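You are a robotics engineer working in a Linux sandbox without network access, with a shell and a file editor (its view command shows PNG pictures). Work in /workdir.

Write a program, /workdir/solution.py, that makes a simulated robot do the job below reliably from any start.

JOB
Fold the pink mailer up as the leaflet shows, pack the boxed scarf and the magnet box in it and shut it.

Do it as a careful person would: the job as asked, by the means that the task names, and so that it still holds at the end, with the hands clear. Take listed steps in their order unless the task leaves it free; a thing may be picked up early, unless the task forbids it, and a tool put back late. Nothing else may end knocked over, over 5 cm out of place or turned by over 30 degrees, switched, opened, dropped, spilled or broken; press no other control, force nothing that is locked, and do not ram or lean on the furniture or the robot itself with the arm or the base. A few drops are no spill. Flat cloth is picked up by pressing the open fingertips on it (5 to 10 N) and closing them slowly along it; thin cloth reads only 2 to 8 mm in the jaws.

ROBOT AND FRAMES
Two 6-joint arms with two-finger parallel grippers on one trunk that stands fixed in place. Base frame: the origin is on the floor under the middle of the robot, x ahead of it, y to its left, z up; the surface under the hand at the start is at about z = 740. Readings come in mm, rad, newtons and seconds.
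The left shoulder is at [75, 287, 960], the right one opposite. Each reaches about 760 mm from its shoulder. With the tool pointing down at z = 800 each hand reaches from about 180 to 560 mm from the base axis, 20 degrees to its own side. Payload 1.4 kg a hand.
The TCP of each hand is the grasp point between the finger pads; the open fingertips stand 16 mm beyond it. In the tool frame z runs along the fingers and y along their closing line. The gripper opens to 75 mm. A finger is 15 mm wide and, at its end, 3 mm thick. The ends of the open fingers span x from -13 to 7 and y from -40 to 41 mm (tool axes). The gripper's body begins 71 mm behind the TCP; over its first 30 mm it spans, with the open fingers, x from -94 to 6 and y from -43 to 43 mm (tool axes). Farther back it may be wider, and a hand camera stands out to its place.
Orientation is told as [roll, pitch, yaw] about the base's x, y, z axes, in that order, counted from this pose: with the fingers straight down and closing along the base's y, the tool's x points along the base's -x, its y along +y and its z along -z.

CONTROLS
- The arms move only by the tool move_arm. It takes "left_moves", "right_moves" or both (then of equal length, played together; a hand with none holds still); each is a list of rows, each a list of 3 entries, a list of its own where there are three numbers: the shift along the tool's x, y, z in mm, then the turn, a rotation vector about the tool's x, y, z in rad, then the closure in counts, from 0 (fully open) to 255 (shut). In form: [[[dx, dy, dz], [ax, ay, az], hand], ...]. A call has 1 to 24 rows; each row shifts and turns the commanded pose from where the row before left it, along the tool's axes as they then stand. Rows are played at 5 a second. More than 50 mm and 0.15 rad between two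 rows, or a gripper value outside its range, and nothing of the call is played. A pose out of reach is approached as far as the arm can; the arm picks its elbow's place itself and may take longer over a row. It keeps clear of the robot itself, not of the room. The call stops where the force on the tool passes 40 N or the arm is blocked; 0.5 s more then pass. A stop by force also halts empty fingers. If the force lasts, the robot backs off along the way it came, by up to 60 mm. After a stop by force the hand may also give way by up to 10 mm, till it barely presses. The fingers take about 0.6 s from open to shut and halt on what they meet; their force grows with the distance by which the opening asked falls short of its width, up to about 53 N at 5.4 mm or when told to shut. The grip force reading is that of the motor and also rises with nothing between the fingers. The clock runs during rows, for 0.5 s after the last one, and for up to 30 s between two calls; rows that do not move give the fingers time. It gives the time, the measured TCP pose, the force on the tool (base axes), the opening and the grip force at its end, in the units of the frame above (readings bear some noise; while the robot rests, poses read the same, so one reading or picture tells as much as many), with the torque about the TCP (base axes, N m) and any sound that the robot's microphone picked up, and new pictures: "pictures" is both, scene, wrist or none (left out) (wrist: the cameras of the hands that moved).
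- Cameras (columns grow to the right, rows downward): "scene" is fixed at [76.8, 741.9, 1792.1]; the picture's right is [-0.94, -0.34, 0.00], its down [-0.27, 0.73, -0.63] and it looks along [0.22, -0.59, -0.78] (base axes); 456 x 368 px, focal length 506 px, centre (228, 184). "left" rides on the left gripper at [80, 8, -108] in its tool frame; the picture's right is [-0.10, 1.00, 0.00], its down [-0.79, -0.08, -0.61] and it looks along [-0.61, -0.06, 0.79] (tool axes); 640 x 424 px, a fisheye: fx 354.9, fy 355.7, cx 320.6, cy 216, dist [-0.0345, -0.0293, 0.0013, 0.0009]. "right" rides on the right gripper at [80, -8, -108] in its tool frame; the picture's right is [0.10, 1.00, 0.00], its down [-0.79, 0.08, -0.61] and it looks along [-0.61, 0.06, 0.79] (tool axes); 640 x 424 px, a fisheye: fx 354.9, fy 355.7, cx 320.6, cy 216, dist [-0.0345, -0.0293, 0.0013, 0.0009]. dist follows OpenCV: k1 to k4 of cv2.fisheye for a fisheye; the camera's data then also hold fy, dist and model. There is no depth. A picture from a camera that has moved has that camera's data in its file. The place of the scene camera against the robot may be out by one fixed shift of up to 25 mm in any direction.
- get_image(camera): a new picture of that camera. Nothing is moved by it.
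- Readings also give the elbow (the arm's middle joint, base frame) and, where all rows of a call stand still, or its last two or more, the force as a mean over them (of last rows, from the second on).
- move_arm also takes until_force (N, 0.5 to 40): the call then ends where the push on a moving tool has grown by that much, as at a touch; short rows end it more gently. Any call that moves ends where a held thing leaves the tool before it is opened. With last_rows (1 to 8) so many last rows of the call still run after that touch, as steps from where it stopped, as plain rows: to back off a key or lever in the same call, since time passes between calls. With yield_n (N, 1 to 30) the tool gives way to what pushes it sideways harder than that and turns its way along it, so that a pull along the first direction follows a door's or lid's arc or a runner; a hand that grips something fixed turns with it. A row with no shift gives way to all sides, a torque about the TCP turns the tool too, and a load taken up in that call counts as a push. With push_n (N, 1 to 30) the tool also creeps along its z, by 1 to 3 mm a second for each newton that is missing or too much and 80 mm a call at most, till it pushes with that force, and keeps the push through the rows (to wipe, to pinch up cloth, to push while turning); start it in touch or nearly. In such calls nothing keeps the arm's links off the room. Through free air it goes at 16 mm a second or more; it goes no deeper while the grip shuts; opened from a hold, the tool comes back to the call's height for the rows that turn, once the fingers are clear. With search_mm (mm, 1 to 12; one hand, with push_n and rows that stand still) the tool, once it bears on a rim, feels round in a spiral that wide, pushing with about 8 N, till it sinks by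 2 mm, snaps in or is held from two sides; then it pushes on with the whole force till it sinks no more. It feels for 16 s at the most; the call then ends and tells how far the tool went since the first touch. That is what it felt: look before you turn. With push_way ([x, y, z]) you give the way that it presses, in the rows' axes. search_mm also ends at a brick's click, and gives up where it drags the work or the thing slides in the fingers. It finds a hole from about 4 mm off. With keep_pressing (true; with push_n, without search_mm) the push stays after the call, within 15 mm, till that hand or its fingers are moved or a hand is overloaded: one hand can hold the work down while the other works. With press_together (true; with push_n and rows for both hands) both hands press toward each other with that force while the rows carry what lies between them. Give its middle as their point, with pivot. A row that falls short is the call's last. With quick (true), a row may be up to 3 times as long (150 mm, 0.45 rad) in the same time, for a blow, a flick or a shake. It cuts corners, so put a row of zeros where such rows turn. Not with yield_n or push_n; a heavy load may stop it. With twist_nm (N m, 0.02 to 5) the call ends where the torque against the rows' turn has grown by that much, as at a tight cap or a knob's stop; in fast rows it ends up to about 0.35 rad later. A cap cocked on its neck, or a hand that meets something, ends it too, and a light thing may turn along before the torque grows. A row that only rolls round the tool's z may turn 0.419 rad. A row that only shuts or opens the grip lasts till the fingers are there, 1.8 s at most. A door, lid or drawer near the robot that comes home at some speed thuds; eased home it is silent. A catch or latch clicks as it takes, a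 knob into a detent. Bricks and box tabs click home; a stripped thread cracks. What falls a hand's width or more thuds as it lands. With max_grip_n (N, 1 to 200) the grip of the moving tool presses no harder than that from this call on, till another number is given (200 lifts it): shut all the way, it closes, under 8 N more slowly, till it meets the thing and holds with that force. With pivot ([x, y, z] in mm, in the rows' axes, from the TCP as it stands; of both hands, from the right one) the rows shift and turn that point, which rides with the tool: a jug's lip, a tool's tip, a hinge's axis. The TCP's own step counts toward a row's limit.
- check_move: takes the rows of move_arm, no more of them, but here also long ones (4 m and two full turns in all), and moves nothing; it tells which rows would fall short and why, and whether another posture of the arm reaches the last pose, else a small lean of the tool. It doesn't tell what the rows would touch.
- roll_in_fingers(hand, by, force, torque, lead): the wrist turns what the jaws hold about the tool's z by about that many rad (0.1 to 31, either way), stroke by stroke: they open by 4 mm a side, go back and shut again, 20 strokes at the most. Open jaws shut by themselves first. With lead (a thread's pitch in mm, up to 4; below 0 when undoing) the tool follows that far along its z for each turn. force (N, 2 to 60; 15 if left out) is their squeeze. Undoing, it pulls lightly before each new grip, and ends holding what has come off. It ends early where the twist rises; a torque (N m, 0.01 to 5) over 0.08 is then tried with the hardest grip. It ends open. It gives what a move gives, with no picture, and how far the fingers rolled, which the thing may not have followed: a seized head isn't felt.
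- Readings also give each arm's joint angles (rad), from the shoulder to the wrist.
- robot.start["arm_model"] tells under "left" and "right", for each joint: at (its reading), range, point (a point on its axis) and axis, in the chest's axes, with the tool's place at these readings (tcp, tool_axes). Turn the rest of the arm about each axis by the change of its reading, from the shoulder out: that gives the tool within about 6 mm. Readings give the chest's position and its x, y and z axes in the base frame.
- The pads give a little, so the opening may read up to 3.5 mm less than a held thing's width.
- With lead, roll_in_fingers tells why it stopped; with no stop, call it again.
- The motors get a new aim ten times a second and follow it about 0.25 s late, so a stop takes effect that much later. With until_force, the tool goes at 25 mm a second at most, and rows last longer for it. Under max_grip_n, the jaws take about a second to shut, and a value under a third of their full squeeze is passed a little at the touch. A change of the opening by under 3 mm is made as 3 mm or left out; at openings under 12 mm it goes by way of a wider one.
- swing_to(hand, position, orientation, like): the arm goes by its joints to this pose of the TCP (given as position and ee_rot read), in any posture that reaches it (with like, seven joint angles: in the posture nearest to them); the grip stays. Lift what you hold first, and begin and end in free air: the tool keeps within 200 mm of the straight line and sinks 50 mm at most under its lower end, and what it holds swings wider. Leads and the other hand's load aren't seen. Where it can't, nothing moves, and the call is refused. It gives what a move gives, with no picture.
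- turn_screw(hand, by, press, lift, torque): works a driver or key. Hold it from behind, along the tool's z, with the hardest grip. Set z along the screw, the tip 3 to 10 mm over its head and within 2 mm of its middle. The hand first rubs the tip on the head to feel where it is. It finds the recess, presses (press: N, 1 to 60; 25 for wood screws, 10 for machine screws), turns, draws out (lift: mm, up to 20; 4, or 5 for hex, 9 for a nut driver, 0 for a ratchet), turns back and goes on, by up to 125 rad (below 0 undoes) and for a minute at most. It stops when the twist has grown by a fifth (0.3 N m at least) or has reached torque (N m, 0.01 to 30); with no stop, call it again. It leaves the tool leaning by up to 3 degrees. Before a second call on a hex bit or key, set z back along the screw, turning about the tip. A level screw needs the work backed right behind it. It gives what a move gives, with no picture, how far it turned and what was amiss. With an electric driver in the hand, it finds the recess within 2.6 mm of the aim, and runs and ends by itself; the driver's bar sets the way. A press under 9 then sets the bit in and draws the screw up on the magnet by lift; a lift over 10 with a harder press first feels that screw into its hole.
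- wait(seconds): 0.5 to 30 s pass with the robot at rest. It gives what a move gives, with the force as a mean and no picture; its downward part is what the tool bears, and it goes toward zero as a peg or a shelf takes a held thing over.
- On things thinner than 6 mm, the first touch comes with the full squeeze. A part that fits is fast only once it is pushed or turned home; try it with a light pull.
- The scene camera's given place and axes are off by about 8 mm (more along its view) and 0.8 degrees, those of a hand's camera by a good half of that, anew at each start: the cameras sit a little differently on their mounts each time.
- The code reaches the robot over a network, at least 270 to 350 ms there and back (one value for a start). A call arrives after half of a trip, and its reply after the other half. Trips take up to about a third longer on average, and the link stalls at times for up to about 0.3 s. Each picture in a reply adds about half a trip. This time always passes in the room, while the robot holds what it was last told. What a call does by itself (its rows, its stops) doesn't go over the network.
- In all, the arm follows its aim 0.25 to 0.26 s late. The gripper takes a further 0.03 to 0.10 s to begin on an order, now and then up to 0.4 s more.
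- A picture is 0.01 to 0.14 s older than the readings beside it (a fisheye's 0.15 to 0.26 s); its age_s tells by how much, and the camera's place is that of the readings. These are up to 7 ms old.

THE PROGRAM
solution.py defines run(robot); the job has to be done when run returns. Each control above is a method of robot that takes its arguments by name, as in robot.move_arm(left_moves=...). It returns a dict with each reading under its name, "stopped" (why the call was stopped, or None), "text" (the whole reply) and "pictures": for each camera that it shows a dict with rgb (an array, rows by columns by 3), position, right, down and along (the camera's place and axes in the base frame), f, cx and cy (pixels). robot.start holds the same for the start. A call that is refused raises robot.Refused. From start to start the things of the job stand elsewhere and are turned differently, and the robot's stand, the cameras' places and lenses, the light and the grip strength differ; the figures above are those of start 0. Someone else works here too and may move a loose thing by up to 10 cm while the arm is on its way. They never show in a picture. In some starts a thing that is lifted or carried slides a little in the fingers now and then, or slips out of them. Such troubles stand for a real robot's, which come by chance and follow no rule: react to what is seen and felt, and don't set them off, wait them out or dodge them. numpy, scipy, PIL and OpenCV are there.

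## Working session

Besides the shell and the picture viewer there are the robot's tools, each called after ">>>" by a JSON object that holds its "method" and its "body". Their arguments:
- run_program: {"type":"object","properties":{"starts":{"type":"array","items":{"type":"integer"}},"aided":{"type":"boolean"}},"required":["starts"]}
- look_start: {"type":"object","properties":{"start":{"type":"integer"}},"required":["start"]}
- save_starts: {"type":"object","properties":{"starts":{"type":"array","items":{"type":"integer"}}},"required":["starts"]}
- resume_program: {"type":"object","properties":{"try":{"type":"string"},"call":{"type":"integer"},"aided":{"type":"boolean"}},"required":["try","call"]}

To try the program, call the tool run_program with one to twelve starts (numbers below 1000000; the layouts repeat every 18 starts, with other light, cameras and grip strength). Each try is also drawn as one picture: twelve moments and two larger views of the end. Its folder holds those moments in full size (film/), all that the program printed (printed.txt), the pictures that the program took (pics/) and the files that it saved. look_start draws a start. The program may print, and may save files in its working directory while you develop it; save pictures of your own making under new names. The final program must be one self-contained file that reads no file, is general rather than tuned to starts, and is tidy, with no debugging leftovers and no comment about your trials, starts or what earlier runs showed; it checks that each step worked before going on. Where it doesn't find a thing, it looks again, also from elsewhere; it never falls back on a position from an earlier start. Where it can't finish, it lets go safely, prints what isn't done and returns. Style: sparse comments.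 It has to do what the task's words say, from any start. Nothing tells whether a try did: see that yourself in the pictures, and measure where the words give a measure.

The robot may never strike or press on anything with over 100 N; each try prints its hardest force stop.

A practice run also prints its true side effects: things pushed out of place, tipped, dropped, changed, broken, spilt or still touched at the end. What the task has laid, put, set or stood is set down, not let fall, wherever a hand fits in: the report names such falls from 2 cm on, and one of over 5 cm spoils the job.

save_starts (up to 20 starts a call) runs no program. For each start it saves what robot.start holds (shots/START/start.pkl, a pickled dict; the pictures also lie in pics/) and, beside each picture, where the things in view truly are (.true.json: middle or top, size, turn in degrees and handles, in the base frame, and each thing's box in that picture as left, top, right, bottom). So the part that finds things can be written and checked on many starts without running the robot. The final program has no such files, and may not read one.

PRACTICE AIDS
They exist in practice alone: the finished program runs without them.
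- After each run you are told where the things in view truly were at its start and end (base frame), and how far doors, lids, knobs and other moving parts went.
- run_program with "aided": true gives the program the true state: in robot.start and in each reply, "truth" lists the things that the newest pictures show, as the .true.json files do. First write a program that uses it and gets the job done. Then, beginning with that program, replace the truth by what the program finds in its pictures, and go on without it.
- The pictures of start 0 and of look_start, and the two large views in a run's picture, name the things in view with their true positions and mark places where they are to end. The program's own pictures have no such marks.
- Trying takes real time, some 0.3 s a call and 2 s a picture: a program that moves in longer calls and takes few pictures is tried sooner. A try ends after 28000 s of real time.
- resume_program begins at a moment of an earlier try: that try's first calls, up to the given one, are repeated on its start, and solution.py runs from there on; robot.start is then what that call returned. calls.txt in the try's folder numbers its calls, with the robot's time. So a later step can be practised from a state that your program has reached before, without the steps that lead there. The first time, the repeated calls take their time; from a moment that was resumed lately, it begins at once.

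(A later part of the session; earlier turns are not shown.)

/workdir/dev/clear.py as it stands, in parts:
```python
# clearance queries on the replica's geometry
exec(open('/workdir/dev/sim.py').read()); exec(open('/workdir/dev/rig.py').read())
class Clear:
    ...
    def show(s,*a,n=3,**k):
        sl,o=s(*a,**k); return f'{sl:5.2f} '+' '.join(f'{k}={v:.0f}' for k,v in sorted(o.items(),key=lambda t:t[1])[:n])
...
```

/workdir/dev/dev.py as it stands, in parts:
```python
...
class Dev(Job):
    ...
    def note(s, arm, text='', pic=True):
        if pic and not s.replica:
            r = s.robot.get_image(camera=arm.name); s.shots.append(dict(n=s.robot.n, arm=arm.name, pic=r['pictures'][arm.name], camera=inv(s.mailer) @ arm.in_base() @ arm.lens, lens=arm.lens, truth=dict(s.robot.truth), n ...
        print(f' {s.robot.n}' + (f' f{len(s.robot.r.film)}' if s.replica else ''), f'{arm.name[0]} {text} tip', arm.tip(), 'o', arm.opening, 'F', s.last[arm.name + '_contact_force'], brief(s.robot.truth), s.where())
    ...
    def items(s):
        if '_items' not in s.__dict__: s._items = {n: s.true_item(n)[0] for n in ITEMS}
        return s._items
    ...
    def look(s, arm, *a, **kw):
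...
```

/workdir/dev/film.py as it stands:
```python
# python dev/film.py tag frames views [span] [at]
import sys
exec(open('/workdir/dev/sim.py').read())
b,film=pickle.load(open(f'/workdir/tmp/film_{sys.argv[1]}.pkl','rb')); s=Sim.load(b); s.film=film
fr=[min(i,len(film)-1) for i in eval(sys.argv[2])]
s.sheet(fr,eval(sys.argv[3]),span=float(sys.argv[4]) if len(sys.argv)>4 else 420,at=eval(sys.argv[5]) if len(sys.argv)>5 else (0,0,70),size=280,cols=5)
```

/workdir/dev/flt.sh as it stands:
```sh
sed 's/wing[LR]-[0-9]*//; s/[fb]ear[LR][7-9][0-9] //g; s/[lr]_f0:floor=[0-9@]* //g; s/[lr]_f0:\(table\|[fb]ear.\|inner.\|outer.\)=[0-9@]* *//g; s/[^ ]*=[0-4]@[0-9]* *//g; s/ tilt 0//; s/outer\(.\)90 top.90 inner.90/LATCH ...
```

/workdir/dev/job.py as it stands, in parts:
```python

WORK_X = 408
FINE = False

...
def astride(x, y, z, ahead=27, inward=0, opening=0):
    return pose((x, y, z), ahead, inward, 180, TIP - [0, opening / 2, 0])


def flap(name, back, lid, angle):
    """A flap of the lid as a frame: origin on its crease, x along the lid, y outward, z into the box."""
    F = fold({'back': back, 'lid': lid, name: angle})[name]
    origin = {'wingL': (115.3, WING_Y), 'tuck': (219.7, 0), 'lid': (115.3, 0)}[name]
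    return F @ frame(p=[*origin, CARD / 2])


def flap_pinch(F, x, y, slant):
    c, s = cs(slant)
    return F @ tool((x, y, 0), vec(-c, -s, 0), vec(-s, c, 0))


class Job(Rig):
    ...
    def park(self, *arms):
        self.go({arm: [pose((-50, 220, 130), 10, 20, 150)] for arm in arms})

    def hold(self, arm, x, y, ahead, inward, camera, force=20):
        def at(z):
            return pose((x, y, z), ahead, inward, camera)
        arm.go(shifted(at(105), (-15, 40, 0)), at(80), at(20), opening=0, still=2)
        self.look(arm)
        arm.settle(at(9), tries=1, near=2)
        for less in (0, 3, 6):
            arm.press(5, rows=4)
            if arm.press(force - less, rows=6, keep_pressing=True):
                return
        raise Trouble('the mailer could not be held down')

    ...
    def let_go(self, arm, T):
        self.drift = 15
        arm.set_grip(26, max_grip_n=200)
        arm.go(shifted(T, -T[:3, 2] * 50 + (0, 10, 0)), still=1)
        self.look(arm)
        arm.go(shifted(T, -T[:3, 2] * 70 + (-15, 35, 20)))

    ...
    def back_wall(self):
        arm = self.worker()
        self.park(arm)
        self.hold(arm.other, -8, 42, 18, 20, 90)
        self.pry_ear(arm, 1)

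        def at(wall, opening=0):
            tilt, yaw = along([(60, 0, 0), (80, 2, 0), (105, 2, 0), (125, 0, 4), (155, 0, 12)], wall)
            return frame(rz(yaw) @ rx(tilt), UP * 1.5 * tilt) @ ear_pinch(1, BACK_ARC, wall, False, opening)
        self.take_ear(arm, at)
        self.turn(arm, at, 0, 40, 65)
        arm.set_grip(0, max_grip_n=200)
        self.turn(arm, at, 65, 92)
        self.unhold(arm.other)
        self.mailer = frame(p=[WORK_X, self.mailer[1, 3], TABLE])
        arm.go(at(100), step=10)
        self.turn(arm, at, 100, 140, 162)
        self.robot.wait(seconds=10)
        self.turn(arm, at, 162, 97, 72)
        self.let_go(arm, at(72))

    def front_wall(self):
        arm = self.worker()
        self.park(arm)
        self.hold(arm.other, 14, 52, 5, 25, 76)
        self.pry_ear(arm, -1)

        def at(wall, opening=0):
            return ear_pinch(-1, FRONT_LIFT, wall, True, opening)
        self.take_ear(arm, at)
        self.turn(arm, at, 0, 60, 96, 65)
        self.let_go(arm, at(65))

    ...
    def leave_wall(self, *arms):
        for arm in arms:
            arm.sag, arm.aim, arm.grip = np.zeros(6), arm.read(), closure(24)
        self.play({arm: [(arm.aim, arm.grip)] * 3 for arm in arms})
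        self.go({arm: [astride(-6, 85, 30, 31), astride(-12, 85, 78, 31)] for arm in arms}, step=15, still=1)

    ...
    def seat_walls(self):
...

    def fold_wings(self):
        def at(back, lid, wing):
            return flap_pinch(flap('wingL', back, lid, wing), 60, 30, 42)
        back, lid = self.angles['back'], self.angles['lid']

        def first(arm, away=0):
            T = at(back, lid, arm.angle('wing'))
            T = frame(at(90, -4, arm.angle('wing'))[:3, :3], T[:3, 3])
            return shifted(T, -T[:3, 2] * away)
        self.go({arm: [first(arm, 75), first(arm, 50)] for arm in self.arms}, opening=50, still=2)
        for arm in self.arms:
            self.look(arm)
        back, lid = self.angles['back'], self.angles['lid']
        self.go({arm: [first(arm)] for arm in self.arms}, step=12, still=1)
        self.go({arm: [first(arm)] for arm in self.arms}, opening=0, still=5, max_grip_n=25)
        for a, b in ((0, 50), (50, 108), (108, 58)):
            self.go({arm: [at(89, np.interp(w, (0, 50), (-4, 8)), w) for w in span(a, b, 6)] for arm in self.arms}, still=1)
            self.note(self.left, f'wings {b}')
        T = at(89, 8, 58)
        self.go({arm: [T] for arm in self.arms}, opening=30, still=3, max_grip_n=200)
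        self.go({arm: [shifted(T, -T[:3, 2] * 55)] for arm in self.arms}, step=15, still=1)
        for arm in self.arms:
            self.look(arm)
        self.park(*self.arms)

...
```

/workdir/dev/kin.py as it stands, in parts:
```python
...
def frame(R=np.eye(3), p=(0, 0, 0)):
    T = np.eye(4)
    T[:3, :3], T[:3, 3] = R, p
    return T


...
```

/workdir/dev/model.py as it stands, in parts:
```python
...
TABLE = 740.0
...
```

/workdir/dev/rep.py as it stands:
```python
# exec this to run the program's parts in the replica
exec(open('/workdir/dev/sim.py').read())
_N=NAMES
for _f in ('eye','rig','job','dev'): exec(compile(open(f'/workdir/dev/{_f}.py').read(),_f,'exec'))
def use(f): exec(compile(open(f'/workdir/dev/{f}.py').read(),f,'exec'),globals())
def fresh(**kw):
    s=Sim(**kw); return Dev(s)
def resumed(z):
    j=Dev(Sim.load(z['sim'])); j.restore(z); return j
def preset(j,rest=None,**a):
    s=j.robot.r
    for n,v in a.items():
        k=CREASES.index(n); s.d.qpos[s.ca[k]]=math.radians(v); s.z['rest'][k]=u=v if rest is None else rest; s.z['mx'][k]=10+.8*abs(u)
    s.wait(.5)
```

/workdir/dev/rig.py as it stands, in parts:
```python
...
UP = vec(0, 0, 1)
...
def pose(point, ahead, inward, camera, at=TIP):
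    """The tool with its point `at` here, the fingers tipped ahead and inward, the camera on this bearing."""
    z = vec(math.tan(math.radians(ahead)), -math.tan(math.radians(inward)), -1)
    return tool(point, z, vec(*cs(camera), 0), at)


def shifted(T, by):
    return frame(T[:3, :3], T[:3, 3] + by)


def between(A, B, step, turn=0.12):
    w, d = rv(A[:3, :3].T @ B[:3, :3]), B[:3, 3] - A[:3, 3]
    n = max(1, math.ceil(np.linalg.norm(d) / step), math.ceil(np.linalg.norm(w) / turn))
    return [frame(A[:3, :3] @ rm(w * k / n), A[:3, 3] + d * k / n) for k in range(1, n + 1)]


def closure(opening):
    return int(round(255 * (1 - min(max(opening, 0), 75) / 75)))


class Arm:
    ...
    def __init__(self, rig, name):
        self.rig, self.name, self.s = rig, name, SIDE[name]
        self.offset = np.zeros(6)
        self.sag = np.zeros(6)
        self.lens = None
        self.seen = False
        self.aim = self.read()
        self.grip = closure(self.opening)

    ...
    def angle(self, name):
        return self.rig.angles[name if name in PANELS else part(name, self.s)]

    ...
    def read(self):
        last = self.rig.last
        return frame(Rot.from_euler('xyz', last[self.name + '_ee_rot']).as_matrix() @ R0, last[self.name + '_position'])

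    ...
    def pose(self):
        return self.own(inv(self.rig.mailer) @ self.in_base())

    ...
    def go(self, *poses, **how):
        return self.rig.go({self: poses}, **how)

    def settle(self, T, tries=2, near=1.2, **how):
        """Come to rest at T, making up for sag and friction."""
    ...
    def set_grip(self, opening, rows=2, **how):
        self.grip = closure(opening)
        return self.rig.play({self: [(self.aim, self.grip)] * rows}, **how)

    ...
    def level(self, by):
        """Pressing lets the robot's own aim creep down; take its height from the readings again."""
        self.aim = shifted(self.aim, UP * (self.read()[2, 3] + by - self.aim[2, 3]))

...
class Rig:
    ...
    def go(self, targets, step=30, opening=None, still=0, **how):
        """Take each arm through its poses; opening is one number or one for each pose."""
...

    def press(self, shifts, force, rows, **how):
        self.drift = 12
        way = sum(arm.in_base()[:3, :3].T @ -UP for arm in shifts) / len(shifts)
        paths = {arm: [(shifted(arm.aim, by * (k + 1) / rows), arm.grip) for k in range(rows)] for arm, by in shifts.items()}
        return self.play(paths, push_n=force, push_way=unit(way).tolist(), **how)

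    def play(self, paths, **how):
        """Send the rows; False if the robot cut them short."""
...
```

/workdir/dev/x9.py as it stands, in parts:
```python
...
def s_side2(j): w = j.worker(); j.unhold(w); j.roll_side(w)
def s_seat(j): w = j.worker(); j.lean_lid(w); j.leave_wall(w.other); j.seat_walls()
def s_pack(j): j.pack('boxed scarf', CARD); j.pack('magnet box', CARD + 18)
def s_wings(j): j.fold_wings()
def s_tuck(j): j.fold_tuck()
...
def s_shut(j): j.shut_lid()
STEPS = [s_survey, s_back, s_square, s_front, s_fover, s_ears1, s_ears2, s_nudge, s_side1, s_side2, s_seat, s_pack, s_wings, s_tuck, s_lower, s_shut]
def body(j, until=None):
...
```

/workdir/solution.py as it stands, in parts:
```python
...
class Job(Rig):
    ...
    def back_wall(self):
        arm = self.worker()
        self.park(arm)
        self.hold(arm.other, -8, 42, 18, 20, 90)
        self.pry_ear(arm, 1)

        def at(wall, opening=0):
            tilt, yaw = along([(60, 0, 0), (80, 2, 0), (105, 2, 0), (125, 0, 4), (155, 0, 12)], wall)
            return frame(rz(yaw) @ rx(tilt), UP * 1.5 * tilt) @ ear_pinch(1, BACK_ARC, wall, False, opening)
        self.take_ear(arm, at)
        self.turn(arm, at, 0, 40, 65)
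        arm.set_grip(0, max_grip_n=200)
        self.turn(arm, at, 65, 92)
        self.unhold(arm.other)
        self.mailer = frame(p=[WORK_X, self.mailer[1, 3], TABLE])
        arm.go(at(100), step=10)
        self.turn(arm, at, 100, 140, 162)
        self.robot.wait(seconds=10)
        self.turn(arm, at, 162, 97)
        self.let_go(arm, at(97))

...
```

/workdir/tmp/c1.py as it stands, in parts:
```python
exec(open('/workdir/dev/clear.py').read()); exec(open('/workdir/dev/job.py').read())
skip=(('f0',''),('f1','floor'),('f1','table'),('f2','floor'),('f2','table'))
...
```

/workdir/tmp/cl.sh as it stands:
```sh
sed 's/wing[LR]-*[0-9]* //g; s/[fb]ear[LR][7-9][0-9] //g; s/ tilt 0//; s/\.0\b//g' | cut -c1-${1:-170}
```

```bash
cd /workdir && python - <<'E'
import re
p='dev/rig.py'; s=open(p).read()
s=s.replace('''        self.sag = np.zeros(6)
        path = between(self.aim, shifted(self.aim, UP * by), 12)
        self.rig.play({self: [(T, self.grip) for T in path + path[-1:]]})
        self.level(1)
''','''        self.sag, start = np.zeros(6), self.read()[2, 3]
        for _ in range(4):
            path = between(self.aim, shifted(self.aim, UP * by), 12)
            self.rig.play({self: [(T, self.grip) for T in path + path[-1:]]})
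            if self.read()[2, 3] > start + 5:
                break
        self.level(1)
''')
open(p,'w').write(s)
p='dev/job.py'; s=open(p).read()
s=s.replace('''    def fold_wings(self):''','''    def centre(self):
        """Slide the box by one wall to where both hands reach its lid well."""
        arm = self.left if self.mailer[1, 3] > 0 else self.right
        goal = frame(p=[LID_X, 0, TABLE])
        arm.go(astride(-12, 97, 110, 27, 0, 26), opening=26, still=2)
        self.look(arm)
        arm.settle(astride(-6, 71.5, 82, 27, 0, 26), 1)
        arm.go(astride(-6, 71.5, 46, 27, 0, 26), step=15, still=1)
        arm.set_grip(0, rows=4, max_grip_n=30)
        self.note(arm, 'wall held')
        for self.mailer in between(self.mailer, goal, 70):
            arm.go(astride(-6, 84.5, 46, 27), step=12)
        arm.settle(astride(-6, 84.5, 46, 27), 1)
        arm.set_grip(26, max_grip_n=200)
        self.drift = 15
        arm.go(astride(-10, 71.5, 90, 27, 0, 26), step=15, still=1)
        self.look(arm)
        self.park(arm)

    def fold_wings(self):''')
s=s.replace("WORK_X = 408\n","WORK_X, LID_X = 408, 370\n")
open(p,'w').write(s)
p='dev/x9.py'; s=open(p).read()
s=s.replace("def s_wings","def s_centre(j): j.centre()\ndef s_wings").replace("s_pack, s_wings","s_pack, s_centre, s_wings")
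open(p,'w').write(s)
E
SHOW='hits|!|TROU' python dev/var.py x9 s_ears1 s_side2 ab >/dev/null;  SHOW='===|hits|!|item' python dev/var.py x9 s_side2 s_shut abcd | sh dev/flt.sh
```

```text
a === s_seat call 259 t 423 front86 back83 lid-17 LATCHL  LATCHR
a    hits GAP w2-w2=35@3 r_f2:innerR=5@26 r_f0:topR=28@87 l_f0:topL=26@79
a     item [ 16.2 345.6   9. ] -117
a     item [ 16.2 345.6   9. ] -117
a     item [ 2.7 -0.5 11.9] -90
a     item [ -26.9 -311.     8. ] -78
a     item [ -26.9 -311.     8. ] -78
a     item [-1.3  2.2 28.9] -90
a === s_pack call 295 t 477 front86 back83 lid-17 LATCHL  LATCHR
a    hits l_f0:boxed scarf=12@133 r_f0:magnet box=31@237
a === s_centre call 311 t 497 front86 back83 lid-17 LATCHL  LATCHR
a === s_wings call 325 t 521 front86 back91 LATCHL wingL57 LATCHR wingR50
a    hits l_f0:wingL=62@382 l_f1:wingL=35@352 r_f0:wingR=61@383 r_f1:wingR=18@352 GAP l_w2:right_w2=61@384
a    ! 330 left hand out of reach row 16
a === s_tuck call 336 t 541 front86 back91 tuck40 LATCHL wingL56 LATCHR wingR50
a    hits l_f0:tuck=10@447
a === s_lower call 351 t 563 front86 back91 lid42 tuck40 LATCHL wingL89 LATCHR wingR89
a    hits r_f0:wingR=6@517 l_f0:wingL=7@517
a === s_shut call 367 t 590 front86 back91 lid80 tuck35 LATCHL wingL89 LATCHR wingR89
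a    hits l_f0:tuck=5@585 l_f0:lid=13@621
b === s_seat call 275 t 438 front88 back83 lid-17 LATCHL LATCHR 
b    hits GAP w2-w2=19@88 GAP w2-rail=37@17 l_f0:topL=27@79 r_f0:topR=17@79
b     item [106.8 353.9   9. ] -111
b     item [106.8 353.9   9. ] -111
b     item [-3.9  4.9 11.9] -90
b     item [ 110.8 -334.     8. ] -98
b     item [ 110.8 -334.     8. ] -98
b     item [-0.6  2.3 28.9] -90
b === s_pack call 311 t 493 front88 back83 lid-17 LATCHL LATCHR 
b    hits l_f0:boxed scarf=31@129 r_f0:magnet box=11@219
b === s_centre call 325 t 510 front88 back83 lid-17 LATCHL LATCHR 
b === TROUBLE the right arm does not reach [136. 145. 162.] ['fold_wings', 'go', 'route', 'within_reach'] front88 back83 lid-17 LATCHL LATCHR 
c === s_seat call 221 t 372 front89 back83 lid-16 LATCHL  LATCHR
c    hits GAP w2-w2=35@4 r_f0:topR=28@96 l_f0:topL=19@78
c     item [412.2 361.7   9. ] -114
c === TROUBLE the left arm does not reach [412. 362.  45.] ['pack', 'settle', 'within_reach'] front89 back83 lid-16 LATCHL  LATCHR
c    hits r_f0:topR=28@98 
d === s_seat call 254 t 411 front87 back83 lid-17 LATCHL LATCHR 
d    hits GAP w2-w2=30@5 l_f0:topL=29@95 r_f0:topR=31@81
d     item [ 10.3 171.1   9. ] -38
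d     item [-15.2 196.1   9. ] -39
d === TROUBLE the left arm does not reach [ 1.  0. 79.] ['pack', 'settle', 'within_reach'] front87 back83 lid-18 LATCHL LATCHR 
d    hits l_rail:topL=5@124 l_f0:back=27@127 l_f1:outerL=25@127 l_f2:innerL=12@127 l_f1:innerL=23@141 
```

```bash
cd /workdir && head -14 tmp/c.txt | sh tmp/cl.sh 200 | sed 's/outer.90 top.90 inner.90//g'; python dev/film.py c "[60,70,78,82,86,90,93,96,99,102]" "[(0,15),(-90,10)]" 420 "(90,0,70)"
```

```text
 201 f31 l lid leant tip [116.9  57.2 114.5] o 0 F [-8.2, 5.8, 3] front90 back83 lid-37   M [429. -89.] 11
 206 l look  tip [-0.9 82.2 70.6] moved [3.8 1.7 0.6] front90 back83 lid-16   M [420. -94.] 10
 209 r look  tip [-13.5  84.5  64.3] moved [-0.   2.3 -1.1] front90 back83 lid-16   M [420. -94.] 10
 214 f79 l seated tip [-7.2 81.7 66. ] o 4.1 F [2.4, -5.1, 25.6] front90 back83 lid-16   M [421. -93.] 10
 215 f83 r seated tip [-12.6  84.3  64.2] o 6.9 F [-0.8, -0.9, 25.9] front90 back83 lid-16   M [421. -93.] 10
 218 l look  tip [  2.3 138.8 120.6] moved [24.7 31.4 -0.2] front89 back83 lid-16   M [ 399. -127.] 9 tilt 6
 219 r look  tip [ -6.2  80.9 119.1] moved [ 3.8 -1.  -0.2] front89 back83 lid-16   M [ 399. -128.] 9 tilt 6
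=== s_seat call 221 t 372 front89 back83 lid-16  
   hits r_f0:outerR=16@2 r_f0:innerR=20@23 GAP w2-w2=35@4 r_f2:innerR=3@10 l_f0:lid=2@28 r_f0:floor=39@38 r_f0:topR=28@96 l_f0:topL=19@78
   frame 96
 222 f106 l find boxed scarf tip [ 32.7 380.5  96.2] o 75 F [-9.4, -0.8, -0.8] front89 back83 lid-16   M [ 314. -287.] 43 tilt 18
    item [412.2 361.7   9. ] -114
=== TROUBLE the left arm does not reach [412. 362.  45.] ['pack', 'settle', 'within_reach'] front89 back83 lid-16  
   hits r_f0:topR=28@98 r_f0:outerR=1@106
```

View /workdir/tmp/a.png

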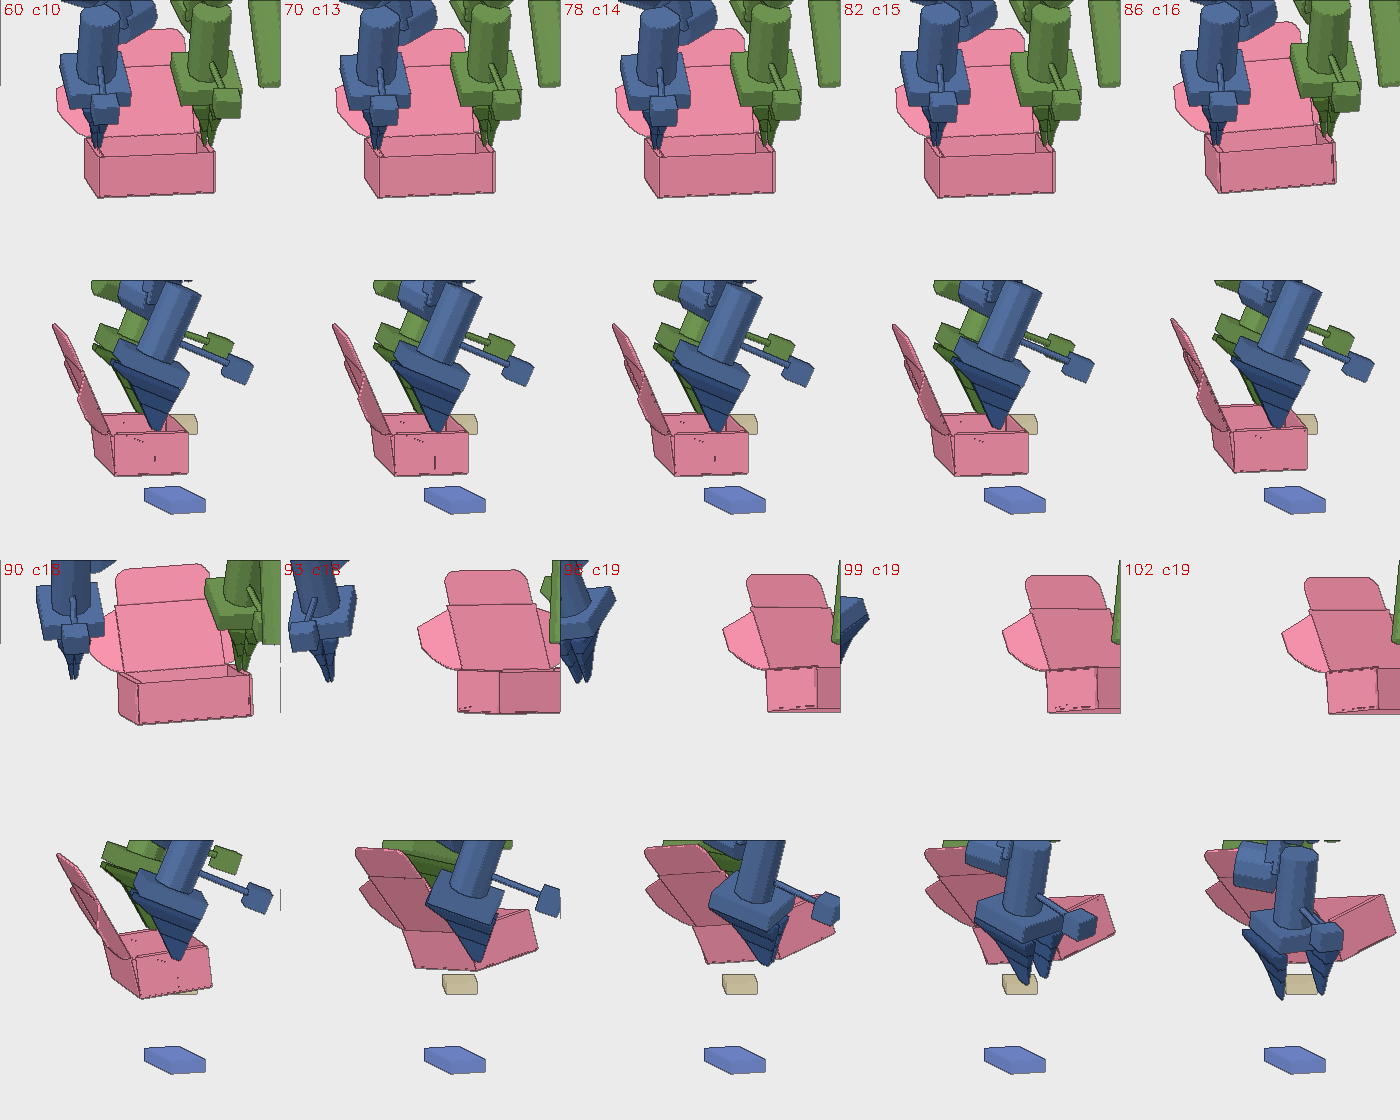

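```bash
cd /workdir && cat > tmp/c2.py <<'E'
exec(open('/workdir/dev/clear.py').read()); exec(open('/workdir/dev/eye.py').read()); exec(open('/workdir/dev/job.py').read())
C=Clear((405,0),margin=60)
BOX=dict(front=88,back=84); BOX.update({k+s:v for s in 'LR' for k,v in dict(fear=90,bear=90,outer=90,top=90,inner=90).items()})
np.set_printoptions(precision=2,suppress=True,linewidth=200)
for slant in (30,42,55,65,75):
  print('slant',slant)
  for back,lid,w,away in ((83,-20,0,60),(83,-20,0,0),(86,-10,0,0),(88,0,30,0),(89,5,60,0),(89,8,85,0),(89,8,108,0),(89,20,108,0),(89,8,58,55)):
    T=flap_pinch(flap('wingL',back,lid,w),62,30,slant); T=shifted(T,-T[:3,2]*away); o=50 if away else 3
    print('  ',(back,lid,w,away),C.show({**BOX,'back':back,'lid':lid,'wingL':w,'wingR':w},T,o,skip=[('f0','wing'),('f1','wing')],other=(T,o)),C.q)
E
python tmp/c2.py
```

```text
slant 30
   (83, -20, 0, 60) -0.76 upper:slab=47 [ 0.21  1.27  0.24  1.98  0.96 -1.35]
   (83, -20, 0, 0) -0.45 f2:tuck=2 rail:tuck=5 f2:wingL=15 [ 0.27  1.34  0.24  1.87  0.94 -1.27]
   (86, -10, 0, 0)  0.15 f2:tuck=0 f1:tuck=6 f0:lid=11 [ 0.3   0.96  0.86  1.39  1.   -1.22]
   (88, 0, 30, 0)  0.94 f2:tuck=-2 f1:tuck=5 f0:lid=11 [ 0.39  0.45  1.71  0.59  1.25 -0.58]
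   (89, 5, 60, 0)  1.08 f2:tuck=-6 f1:tuck=2 f0:lid=10 [ 0.53  0.29  1.98  0.29  1.6  -0.02]
   (89, 8, 85, 0)  1.07 f2:tuck=-10 f1:tuck=-0 f1:lid=10 [0.64 0.3  1.99 0.29 1.9  0.45]
   (89, 8, 108, 0)  1.02 w2:right_w2=-45 f2:tuck=-11 f1:tuck=-5 [0.7  0.41 1.81 0.51 2.08 0.91]
   (89, 20, 108, 0)  0.86 w2:right_w2=-45 f2:tuck=-11 f1:tuck=-5 [0.78 0.32 2.08 0.18 2.25 0.92]
   (89, 8, 58, 55)  0.98  [ 0.54  0.07  2.08  0.36  1.62 -0.05]
slant 42
   (83, -20, 0, 60) -0.54 upper:slab=46 [ 0.12  1.29  0.24  1.97  0.79 -1.41]
   (83, -20, 0, 0) -0.30 f2:wingL=17 f2:tuck=18 upper:slab=45 [ 0.21  1.35  0.24  1.83  0.76 -1.3 ]
   (86, -10, 0, 0)  0.30 f2:tuck=20 f2:wingL=24 upper:slab=57 [ 0.23  0.88  1.06  1.24  0.81 -1.26]
   (88, 0, 30, 0)  1.07 f2:tuck=18 f0:lid=21 f1:tuck=21 [ 0.33  0.34  1.95  0.29  1.11 -0.56]
   (89, 5, 60, 0)  0.82 f2:tuck=14 f1:tuck=19 f0:lid=20 [ 0.53  0.19  2.24 -0.07  1.6  -0.02]
   (89, 8, 85, 0)  0.84 f2:tuck=8 f1:tuck=16 f0:lid=20 [ 0.69  0.23  2.21 -0.05  2.02  0.42]
   (89, 8, 108, 0)  0.82 w2:right_w2=-58 w3:right_w2=-15 w2:right_w3=-15 [0.78 0.37 1.97 0.29 2.28 0.91]
   (89, 20, 108, 0)  0.65 w2:right_w2=-59 w3:right_w2=-13 w2:right_w3=-13 [ 0.86  0.34  2.21 -0.07  2.46  0.89]
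   (89, 8, 58, 55)  0.67  [ 0.54 -0.07  2.38 -0.    1.6  -0.06]
slant 55
   (83, -20, 0, 60) -0.44 upper:slab=45 [ 0.04  1.34  0.24  1.97  0.59 -1.5 ]
   (83, -20, 0, 0) -0.14 f2:wingL=23 upper:slab=47 [ 0.14  1.27  0.46  1.67  0.56 -1.33]
   (86, -10, 0, 0)  0.44 f2:wingL=23 upper:slab=58 [ 0.16  0.83  1.23  1.1   0.59 -1.3 ]
   (88, 0, 30, 0)  0.88 f2:wingL=23 [ 0.27  0.28  2.18 -0.08  0.95 -0.51]
   (89, 5, 60, 0)  0.57 f2:wingL=23 [ 0.52  0.15  2.48 -0.51  1.59 -0.03]
   (89, 8, 85, 0)  0.62 f2:wingL=23 f2:tuck=31 [ 0.75  0.23  2.43 -0.49  2.15  0.34]
   (89, 8, 108, 0)  0.60 w2:right_w2=-57 w3:right_w2=-30 w2:right_w3=-30 [ 0.86  0.37  2.12 -0.    2.5   0.86]
   (89, 20, 108, 0)  0.43 w2:right_w2=-60 w3:right_w2=-23 w2:right_w3=-23 [ 0.94  0.43  2.33 -0.48  2.68  0.75]
   (89, 8, 58, 55)  0.38 cam:slab=58 [ 0.52 -0.13  2.68 -0.47  1.57 -0.07]
slant 65
   (83, -20, 0, 60) -0.46 upper:slab=43 [-0.01  1.4   0.24  2.    0.44 -1.6 ]
   (83, -20, 0, 0)  0.08 f2:wingL=24 upper:slab=50 [ 0.1   1.14  0.8   1.46  0.4  -1.34]
   (86, -10, 0, 0)  0.39 f2:wingL=24 upper:slab=58 [ 0.11  0.82  1.34  0.99  0.42 -1.31]
   (88, 0, 30, 0)  0.72 f2:wingL=24 [ 0.22  0.29  2.33 -0.42  0.84 -0.42]
   (89, 5, 60, 0)  0.42 f2:wingL=24 [ 0.52  0.22  2.64 -0.91  1.58 -0.03]
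   (89, 8, 85, 0)  0.49 f2:wingL=24 [ 0.79  0.32  2.56 -0.9   2.24  0.25]
   (89, 8, 108, 0)  0.44 w2:right_w2=-54 w2:right_w3=-36 w3:right_w2=-36 [ 0.91  0.42  2.23 -0.33  2.67  0.74]
   (89, 20, 108, 0)  0.29 w2:right_w2=-61 motor:right_motor=-24 w3:right_w2=-19 [ 0.98  0.59  2.4  -1.03  2.82  0.46]
   (89, 8, 58, 55)  0.19  [ 0.51 -0.01  2.87 -0.95  1.55 -0.08]
slant 75
   (83, -20, 0, 60) -0.40 upper:slab=45 [-0.06  1.33  0.51  1.94  0.29 -1.75]
   (83, -20, 0, 0)  0.20 f2:wingL=26 upper:slab=52 cam:table=52 [ 0.06  1.08  1.02  1.28  0.24 -1.33]
   (86, -10, 0, 0)  0.22 f2:wingL=26 upper:slab=58 cam:table=58 [ 0.07  0.83  1.44  0.86  0.25 -1.3 ]
   (88, 0, 30, 0)  0.59 f2:wingL=26 [ 0.18  0.37  2.46 -0.84  0.74 -0.29]
   (89, 5, 60, 0)  0.18 f2:wingL=26 fore:slab=53 w1:slab=53 [ 0.52  0.39  2.74 -1.36  1.57 -0.04]
   (89, 8, 85, 0)  0.15 f2:wingL=26 fore:slab=32 w1:slab=32 [ 0.82  0.5   2.64 -1.38  2.3   0.12]
   (89, 8, 108, 0)  0.31 w2:right_w2=-61 motor:right_motor=-36 w2:right_w3=-31 [ 0.95  0.54  2.33 -0.86  2.8   0.46]
   (89, 20, 108, 0) -0.35 w3:right_w3=-79 motor:right_motor=-36 w2:right_w2=-21 [ 1.01  0.9   2.35 -1.89  2.88 -0.1 ]
   (89, 8, 58, 55) -0.07 fore:slab=36 w1:slab=36 motor:slab=39 [ 0.49  0.35  2.98 -1.6   1.52 -0.07]
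```

```bash
cd /workdir && SAVE=0 SHOW='hits|turn|look' python dev/var.py x9 s_survey s_back bd | cut -c1-220; python - <<'E'
E
```

```text
b  23 l look  tip [-9.1 43.6 23.3] moved [-0.7  2.4  0.2]  M [408.  19.] 0 tilt 0
b  29 r look  tip [ 88.1 105.6  24.3] moved [-0.3  0.4  0.3]  M [408.  19.] 0 tilt 0
b  36 r look  tip [ 85.7 115.   45.9] moved [-2.5  1.1  0.5] bearR21 M [409.  20.] 1 tilt 0
b  40 r look  tip [ 92.6 136.5  25.6] moved [ 0.4 -0.5 -0.2] bearR21 M [409.  20.] 1 tilt 0
b  45 f124 r turn 40 tip [ 75.  103.9  35.4] o 3.3 F [10.9, -0.6, -2.9] back35 bearR42 M [411.  19.] 2 tilt 0
b  46 f132 r turn 65 tip [ 58.1 108.4  38.7] o 3.0 F [9.1, -0.7, -2.4] back63 bearR34 M [411.  19.] 2 tilt 0
b  48 f145 r turn 92 tip [ 59.9 110.1  46.1] o 2.9 F [-6.8, -0.8, -1.6] back93 fearL2 outerL2 wingR-23 M [414.  20.] 3 tilt 3
b  53 f178 r turn 140 tip [ 4.6 96.8 40. ] o 2.9 F [6.0, -0.6, 0.1] back134 bearL-3 bearR-24 wingR-43 M [383.  36.] -3 tilt 4
b  54 f185 r turn 162 tip [-2.9 83.  49.8] o 3.6 F [-5.4, -3.8, 27.8] back143 lid15 bearL-55 bearR-28 wingR-56 M [385.  50.] -3 tilt 13
b  56 f203 r turn 97 tip [ 45.1 110.   40.4] o 2.9 F [8.9, -2.3, -1.9] back91 lid13 bearL-29 bearR-9 wingR-44 M [394.  22.] 2 tilt 3
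b  57 f211 r turn 72 tip [ 56.1 102.9  48.2] o 2.9 F [-1.3, -3.3, -0.2] back74 lid13 bearL-29 wingR-39 M [448.  45.] -22 tilt 3
b  60 r look  tip [ 72.7 169.2  71.9] moved [22.8 13.6  0.1] back77 lid3 bearL-29 bearR-11 wingR-34 M [451.  48.] -21 tilt 0
b    hits l_f0:floor=32@65 r_f0:table=9@64 r_f0:bearR=61@183 r_f1:bearR=7@103 r_f2:wingR=17@181
d  7 l look  tip [-8.6 40.5 22.1] moved [-0.3 -0.4  0.7]  M [381.  70.] -0 tilt 0
d  12 r look  tip [ 81.8 101.3  23.7] moved [-6.3 -4.   0.8]  M [387.  67.] 0 tilt 0
d  19 r look  tip [ 83.  116.9  46.2] moved [-5.   2.7  0.3] bearR22 M [389.  68.] 1 tilt 0
d  23 r look  tip [ 92.5 135.2  26.4] moved [ 0.4 -1.4  0.2] bearR22 M [389.  68.] 1 tilt 0
d  29 f128 r turn 40 tip [ 77.  103.5  35.4] o 3.6 F [10.3, 1.4, -2.7] back34 bearR42 M [391.  67.] 2 tilt 0
d  30 f136 r turn 65 tip [ 59.7 107.7  39.3] o 3.0 F [8.1, 0.8, -1.9] back63 bearR34 M [392.  67.] 2 tilt 0
d  32 f149 r turn 92 tip [ 60.4 109.9  46.4] o 2.9 F [-6.7, -2.8, -0.7] back93 fearL2 outerL2 wingR-23 M [394.  68.] 3 tilt 3
d  37 f181 r turn 140 tip [ 10.  100.8  39.2] o 2.9 F [6.7, 0.3, 1.4] front3 back135 bearL-5 bearR-25 wingR-45 M [392.  80.] -6 tilt 3
d  38 f188 r turn 162 tip [ 3.4 84.5 53.4] o 4.4 F [-0.6, -0.6, 22.5] front14 back143 lid8 bearL-56 bearR-26 wingR-47 M [402.  96.] -9 tilt 14
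d  40 f206 r turn 97 tip [ 52.1 108.   42.6] o 2.9 F [10.6, 0.9, -1.6] front3 back96 lid6 bearL-30 outerL2 bearR-12 wingR-38 M [405.  73.] -1 tilt 2
d  41 f214 r turn 72 tip [ 57.3 104.6  46.4] o 2.9 F [-4.9, -2.9, 1.2] front3 back73 bearL-28 bearR13 wingR-32 M [427.  83.] -10 tilt 2
d  44 r look  tip [ 73.4 164.   70.8] moved [22.7  7.9 -0.2] front2 back73 bearL-28 bearR-9 wingR-32 M [421.  87.] -13 tilt 1
d    hits l_f0:floor=33@64 r_f0:table=10@64 r_f0:bearR=60@186 r_f1:bearR=1@108 r_f2:wingR=17@147
```

```bash
cd /workdir && ls runs | tr '\n' ' '; echo; grep -h "^=== " runs/020_start*/out.txt | grep -e s_back -e s_nudge -e s_ears2| cut -c1-200; grep -h "turn\|===" runs/020_start1/out.txt | cut -c1-220 | head -14
```

```text
002_start0 003_start2 004_start2 005_start5 006_start5 007_start5 008_start5 009_start0 009_start1 009_start9 010_start1 010_start15 010_start17 010_start3 011_start1 011_start15 011_start3 012_start1 012_start15 012_start3 013_start1 013_start3 014_start13 014_start2 015_start2 016_start2 017_start2 017_start5 017_start7 017_start8 018_start0 018_start13 018_start7 018_start9 019_start0 019_start1 019_start13 019_start2 019_start5 019_start7 019_start9 020_start0 020_start1 020_start13 020_start2 020_start7 020_start9 021_start1 022_start1 023_start1 024_start1 
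=== s_back call 58 t 111 back89 bearL-9
=== s_ears2 call 245 t 464 fearR76 fearL83 front74 bearR97 back80 bearL86 wingL6 tuck15
=== s_nudge call 259 t 496 fearR76 fearL83 front90 bearR97 back84 bearL86 wingL6 wingR8 tuck15
=== s_back call 74 t 127 bearR-6 back89 wingR-12
=== s_ears2 call 202 t 391 fearR85 front78 fearL86 bearR84 back74 bearL98 wingR7 tuck16
=== s_nudge call 216 t 424 fearR85 front90 fearL86 bearR84 back85 bearL98 wingR7 tuck32
=== s_back call 74 t 128 bearL-15 bearR-9 back94 wingR-22
=== s_ears2 call 217 t 410 fearL83 fearR84 bearL74 bearR85 front84 back81 wingR-21
=== s_nudge call 225 t 428 fearL83 fearR84 bearL74 bearR85 front84 back87 wingL3 wingR-21
=== s_back call 59 t 102 bearL-9 bearR-25 back89
=== s_ears2 call 225 t 424 fearR78 fearL83 front74 bearL82 bearR99 back72
=== s_nudge call 239 t 456 fearR78 fearL83 front91 bearL82 bearR99 back88 wingR5
=== s_back call 59 t 106 bearR-14 bearL-8 back88 wingL-17
=== s_back call 58 t 99 bearL-15 bearR-8 back88 wingR-19
=== s_ears2 call 248 t 461 fearL74 fearR84 front80 bearL84 bearR76 back73 wingR20 tuck8
=== s_nudge call 262 t 493 fearL74 fearR84 front90 bearL84 bearR76 back86 wingR20 tuck2
=== s_survey call 24 t 35 
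 53 r turn 40 tip [ 78.1 103.5  35.4] o 2.8 F [9.5, 0.8, -4.9] bearR42 back32 M [398.0, 17.0] 3 tilt 0
 55 r turn 65 tip [ 62.2 108.8  38. ] o 2.5 F [7.0, 1.6, -5.8] bearR35 back61 M [398.0, 17.0] 3 tilt 0
 58 r turn 92 tip [ 64.5 112.   43.5] o 2.0 F [-3.4, 1.1, -4.8] fearL3 back93 outerL3 topL2 bearL-2 wingR-5 M [401.0, 17.0] 4 tilt 3
 64 r turn 140 tip [  8.4 101.9  36.1] o 2.0 F [3.4, 0.6, -1.9] fearL2 bearR-23 back136 wingR-25 M [379.0, 31.0] -3 tilt 1
 66 r turn 162 tip [-5.5 84.9 42.2] o 2.6 F [-3.6, -3.6, 13.7] bearR-27 back148 wingR-27 lid2 M [381.0, 48.0] -6 tilt 9
 69 r turn 97 tip [ 53.4 109.2  45.1] o 2.0 F [0.4, -0.3, 0.9] bearR-15 back95 wingR-12 M [410.0, 28.0] -4 tilt 3
=== s_back call 74 t 127 bearR-6 back89 wingR-12
=== s_square call 76 t 132 bearR-6 back89 bearL-16 wingR-12
 105 r turn 60 tip [-64.   98.   37.3] o 2.8 F [-0.5, 0.7, -5.7] fearR32 front51 bearR-6 back66 bearL-10 wingR-12 lid3 tuck4 M [408.0, 31.0] -6 tilt 1
 107 r turn 96 tip [-43.  101.9  37.9] o 2.5 F [-4.1, -0.9, -0.1] fearR13 front92 bearR-6 back66 outerL2 bearL-8 wingR-12 lid3 tuck4 M [410.0, 30.0] -6 tilt 2
 109 r turn 65 tip [-53.9 100.2  34.4] o 2.4 F [4.5, 3.1, -5.5] fearR28 front66 bearR-6 back68 bearL-12 wingR-12 lid3 tuck4 M [410.0, 30.0] -6 tilt 0
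=== s_front call 114 t 194 fearR20 front47 bearR-6 back68 bearL-12 wingR-12 tuck4
 123 r turn 120 tip [-39.4 101.7  35.3] o 2.0 F [-4.7, -3.7, 4.7] fearR-19 front119 bearR-6 back68 bearL-12 wingR-12 tuck4 M [412.0, 29.0] -5 tilt 0
```

```bash
cd /workdir && python - <<'E'
p='dev/job.py'; s=open(p).read()
s=s.replace('''    def hold(self, arm, x, y, ahead, inward, camera, force=20):
        def at(z):
            return pose((x, y, z), ahead, inward, camera)
        arm.go(shifted(at(105), (-15, 40, 0)), at(80), at(20), opening=0, still=2)
''','''    def hold(self, arm, x, y, ahead, inward, camera, force=20, short=0):
        """Press the floor down; short keeps the wrist in front of the upright lid on the way there."""
        def at(z, short=0):
            return pose((x - short, y, z), ahead, inward, camera)
        arm.go(shifted(at(105, short), (-15, 40, 0)), at(80, short), at(20, short), at(20), opening=0, still=2)
''')
s=s.replace("self.hold(arm.other, 14, 52, 5, 25, 76)","self.hold(arm.other, 14, 52, 5, 25, 76, short=58)")
s=s.replace('''162, 97, 72)
        self.let_go(arm, at(72))''','''162, 97)
        self.let_go(arm, at(97))''')
s=s.replace("flap_pinch(flap('wingL', back, lid, wing), 60, 30, 42)","flap_pinch(flap('wingL', back, lid, wing), 62, 30, 48)")
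s=s.replace("at(90, -4, arm.angle('wing'))[:3, :3]","at(88, -3, max(arm.angle('wing'), -5))[:3, :3]")
s=s.replace("((0, 50), (50, 108), (108, 58))","((0, 50), (50, 96), (96, 52))").replace("T = at(89, 8, 58)","T = at(89, 8, 52)")
s=s.replace('''        self.go({arm: [T] for arm in self.arms}, opening=30, still=3, max_grip_n=200)
''','''        self.set_grips(30, max_grip_n=200)
''')
s=s.replace('''        self.go({arm: [first(arm)] for arm in self.arms}, opening=0, still=5, max_grip_n=25)
''','''        self.set_grips(0, rows=5, max_grip_n=25)
''')
open(p,'w').write(s)
p='dev/rig.py'; s=open(p).read()
s=s.replace('''    def press(self, shifts,''','''    def set_grips(self, opening, rows=3, **how):
        return self.play({arm: [(arm.aim, closure(opening))] * rows for arm in self.arms}, **how)

    def press(self, shifts,''')
open(p,'w').write(s)
p='dev/x9.py'; s=open(p).read()
s=s.replace("j.leave_wall(w.other); j.seat_walls()","j.leave_wall(w.other); j.park(*j.arms)")
open(p,'w').write(s)
E
time SHOW='===|hits|!' python dev/var.py x9 - s_shut abcd | sh dev/flt.sh
```

```text
a === s_back call 44 t 67 front3 back75 bearL-9  bearR-25
a    hits l_f2:wingL=18@153
a === s_square call 46 t 71 front3 back75 bearL-9  bearR-25
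a    hits GAP fing-1_2-fing-1_2=26@305 
a === s_fover call 93 t 147 front88 back76 fearL-6 bearL-9  fearR-30 bearR-20
a === s_ears2 call 149 t 255 front81 back81 lid2  bearR88
a === s_nudge call 161 t 281 front91 back91 lid2  bearR87
a    hits r_f0:front=8@908 
a === s_side1 call 180 t 315 front90 back89 lid2  LATCHR
a    hits GAP fing-1_2-fing1_1=36@1082 r_f2:lid=10@1081 GAP fing-1_2-fing1_2=28@1085 GAP fing-1_2-rail=13@1089 r_f2:
a === s_side2 call 203 t 354 front89 back89 outerL90 topL91 innerL90  LATCHR
a    hits GAP fing-1_2-rail=19@1108 GAP fing1_2-rail=30@1114 GAP w2-w2=29@1231 l_f2:outerL=6@12
a === s_seat call 211 t 369 front87 back83 lid-15 LATCHL  LATCHR
a    hits GAP w2-w2=34@1253 
a === s_pack call 248 t 424 front87 back83 lid-15 LATCHL  LATCHR
a    hits l_f0:boxed scarf=16@1335 r_f0:magnet box=31@1434
a === s_centre call 264 t 444 front87 back83 lid-15 LATCHL  LATCHR
a    hits GAP fing-1_2-w2=39@1526
a === s_wings call 278 t 466 front87 back89 lid6 LATCHL wingL51 LATCHR wingR51
a    hits l_f0:wingL=36@1581 r_f0:wingR=28@1581 l_f1:wingL=33@1555 GAP l_w2:right_w2=66@1581
a === s_tuck call 289 t 486 front87 back91 lid7 tuck37 LATCHL wingL50 LATCHR wingR51
a    hits l_f0:tuck=11@1648
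a === s_lower call 304 t 508 front87 back91 lid45 tuck37 LATCHL wingL89 LATCHR wingR89
a    hits r_f0:wingR=6@1713 l_f0:wingL=9@1715
a === s_shut call 320 t 535 front86 back91 lid80 tuck32 LATCHL wingL89 LATCHR wingR89
a    hits l_f0:lid=13@1817
b === s_back call 62 t 89 back75 lid4 bearL-27 bearR-12 
b    hits r_f2:wingR=16@260
b === s_square call 80 t 112 back75 lid3 bearL-23 bearR-12 
b    hits r_f0:front=9@420 GAP fing1_2-fing1_2=26@433 
b === s_fover call 130 t 191 front88 back78 lid2 fearL-31 bearL-22 fearR-7 bearR-12 
b === s_ears2 call 189 t 303 front81 back84 lid3 
b === s_nudge call 196 t 317 front91 back84 lid3 
b    hits l_f0:front=6@1054
b === s_side1 call 215 t 351 front91 back84 lid3 LATCHL 
b    hits GAP fing-1_1-fing1_2=39@1177 GAP fing-1_2-fing1_2=29@1180 GAP rail-fing1_2=27@1181 GAP w2-w2=9@1185 
b === s_side2 call 237 t 389 front89 back84 lid3 LATCHL LATCHR 
b    hits GAP w2-w2=13@1204 GAP w2-rail=30@1208 r_f1:innerR=5@1291 l_f2:outerL=7@1330
b === s_seat call 245 t 404 front88 back83 lid-17 LATCHL LATCHR 
b    hits GAP w2-w2=18@1344 GAP w2-rail=37@1357 l_f0:floor=6@1379
b === s_pack call 281 t 458 front88 back83 lid-17 LATCHL LATCHR 
b    hits l_f0:boxed scarf=20@1427 r_f0:magnet box=15@1514
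b === s_centre call 295 t 475 front88 back83 lid-17 LATCHL LATCHR 
b === s_wings call 309 t 497 front87 back88 lid5 LATCHL wingL49 LATCHR wingR52
b    hits l_f0:wingL=32@1662 r_f0:wingR=37@1662 GAP l_w2:right_w2=65@1662
b === s_tuck call 320 t 518 front87 back91 lid6 tuck27 LATCHL wingL49 LATCHR wingR51
b    hits l_f0:tuck=8@1729
b === s_lower call 335 t 539 front87 back91 lid47 tuck27 LATCHL wingL89 LATCHR wingR89
b    hits r_f0:wingR=7@1795 
b === s_shut call 351 t 566 front87 back91 lid85 tuck22 LATCHL wingL89 LATCHR wingR89
b    hits r_f0:tuck=14@1899
c === s_back call 45 t 69 back78 bearL-13  bearR-30
c    hits l_f2:wingL=25@201
c === s_square call 47 t 73 back78 bearL-13  bearR-30
c    hits GAP fing-1_2-fing-1_2=26@313 
c === s_fover call 94 t 149 front88 back79 fearL-5 bearL-13  fearR-22 bearR-24
c    hits r_rail:fearR=15@475
c === s_ears2 call 148 t 255 front81 back86  bearR88
c    hits GAP w2-cam=40@799 
c === s_nudge call 155 t 269 front91 back87  bearR87
c    hits r_f0:front=5@915
c === s_side1 call 174 t 303 front90 back87  LATCHR
c    hits r_f1:innerR=39@1018 GAP fing-1_2-fing1_1=35@1036 GAP fing-1_2-fing1_2=27@1039 GAP fing-1_2-rail=12@1043 
c === s_side2 call 197 t 342 front89 back87 LATCHL  LATCHR
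c    hits GAP fing-1_2-rail=18@1062 GAP fing1_2-rail=23@1066 GAP w2-w2=29@1068 GAP fing1_2-w2=39@1070 r_f2:outerR=
c === s_seat call 205 t 357 front89 back83 lid-18 LATCHL  LATCHR
c    hits GAP w2-w2=36@1208 r_f0:floor=14@1242
c    ! 211 stopped in row 3 (left) by force
c === s_pack call 242 t 411 front89 back83 lid-18 LATCHL  LATCHR
c    hits l_f0:boxed scarf=39@1283 r_f0:magnet box=12@1376
c === s_centre call 257 t 429 front89 back83 lid-17 LATCHL  LATCHR
c === s_wings call 271 t 451 front87 back88 lid5 LATCHL wingL52 LATCHR wingR50
c    hits l_f0:wingL=36@1524 r_f0:wingR=33@1524 r_f1:wingR=7@1498 GAP l_w2:right_w2=58@1524
c === s_tuck call 282 t 472 front87 back91 lid8 tuck31 LATCHL wingL51 LATCHR wingR50
c    hits l_f0:tuck=14@1587
c === s_lower call 297 t 493 front87 back91 lid51 tuck30 LATCHL wingL89 LATCHR wingR89
c    hits r_f0:wingR=5@1652 l_f0:wingL=7@1657
c === s_shut call 313 t 520 front86 back91 lid83 tuck26 LATCHL wingL89 LATCHR wingR89
c    hits l_f0:lid=13@1759
d === s_back call 44 t 67 front2 back77 bearL-29 bearR-11 
d    hits r_f2:wingR=16@153
d === s_square call 46 t 71 front2 back77 bearL-29 bearR-11 
d    hits GAP fing1_2-fing1_2=27@307 
d === s_fover call 94 t 147 front88 back78 fearL-14 bearL-23 fearR-8 bearR-12 
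d    hits l_rail:fearL=25@471
d === s_ears2 call 152 t 258 front80 back82 
d === s_nudge call 164 t 285 front91 back91 
d    hits l_f0:front=6@918 
d === s_side1 call 183 t 318 front90 back91 LATCHL 
d    hits GAP fing-1_1-fing1_2=36@1093 GAP fing-1_2-fing1_2=29@1096 GAP rail-fing1_2=14@1099
d === s_side2 call 206 t 358 front90 back89 LATCHL LATCHR 
d    hits GAP rail-fing1_2=21@1118 GAP w2-w2=31@1241 l_f2:outerL=6@1248
d === s_seat call 214 t 372 front86 back83 lid-18 LATCHL LATCHR 
d    hits GAP w2-w2=35@1263 l_f0:floor=26@1297
d === s_pack call 251 t 426 front86 back83 lid-18 LATCHL LATCHR 
d    hits l_f0:boxed scarf=17@1339 r_f0:magnet box=25@1426
d === s_centre call 266 t 444 front86 back83 lid-18 LATCHL LATCHR 
d === s_wings call 280 t 466 front85 back88 lid4 LATCHL wingL49 LATCHR wingR53
d    hits l_f0:wingL=27@1576 l_f1:wingL=5@1551 r_f0:wingR=37@1576 GAP l_w2:right_w2=65@1576
d === s_tuck call 291 t 486 front85 back91 lid5 tuck34 LATCHL wingL48 LATCHR wingR53
d    hits r_f0:tuck=12@1643
d === s_lower call 306 t 508 front85 back91 lid38 tuck34 LATCHL wingL89 LATCHR wingR89
d    hits r_f0:wingR=6@1709
d === s_shut call 322 t 535 front85 back91 lid68 tuck31 LATCHL wingL89 LATCHR wingR89
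d    hits r_f0:lid=13@1813
real	3m16.764s
user	6m18.193s
sys	0m0.158s
```

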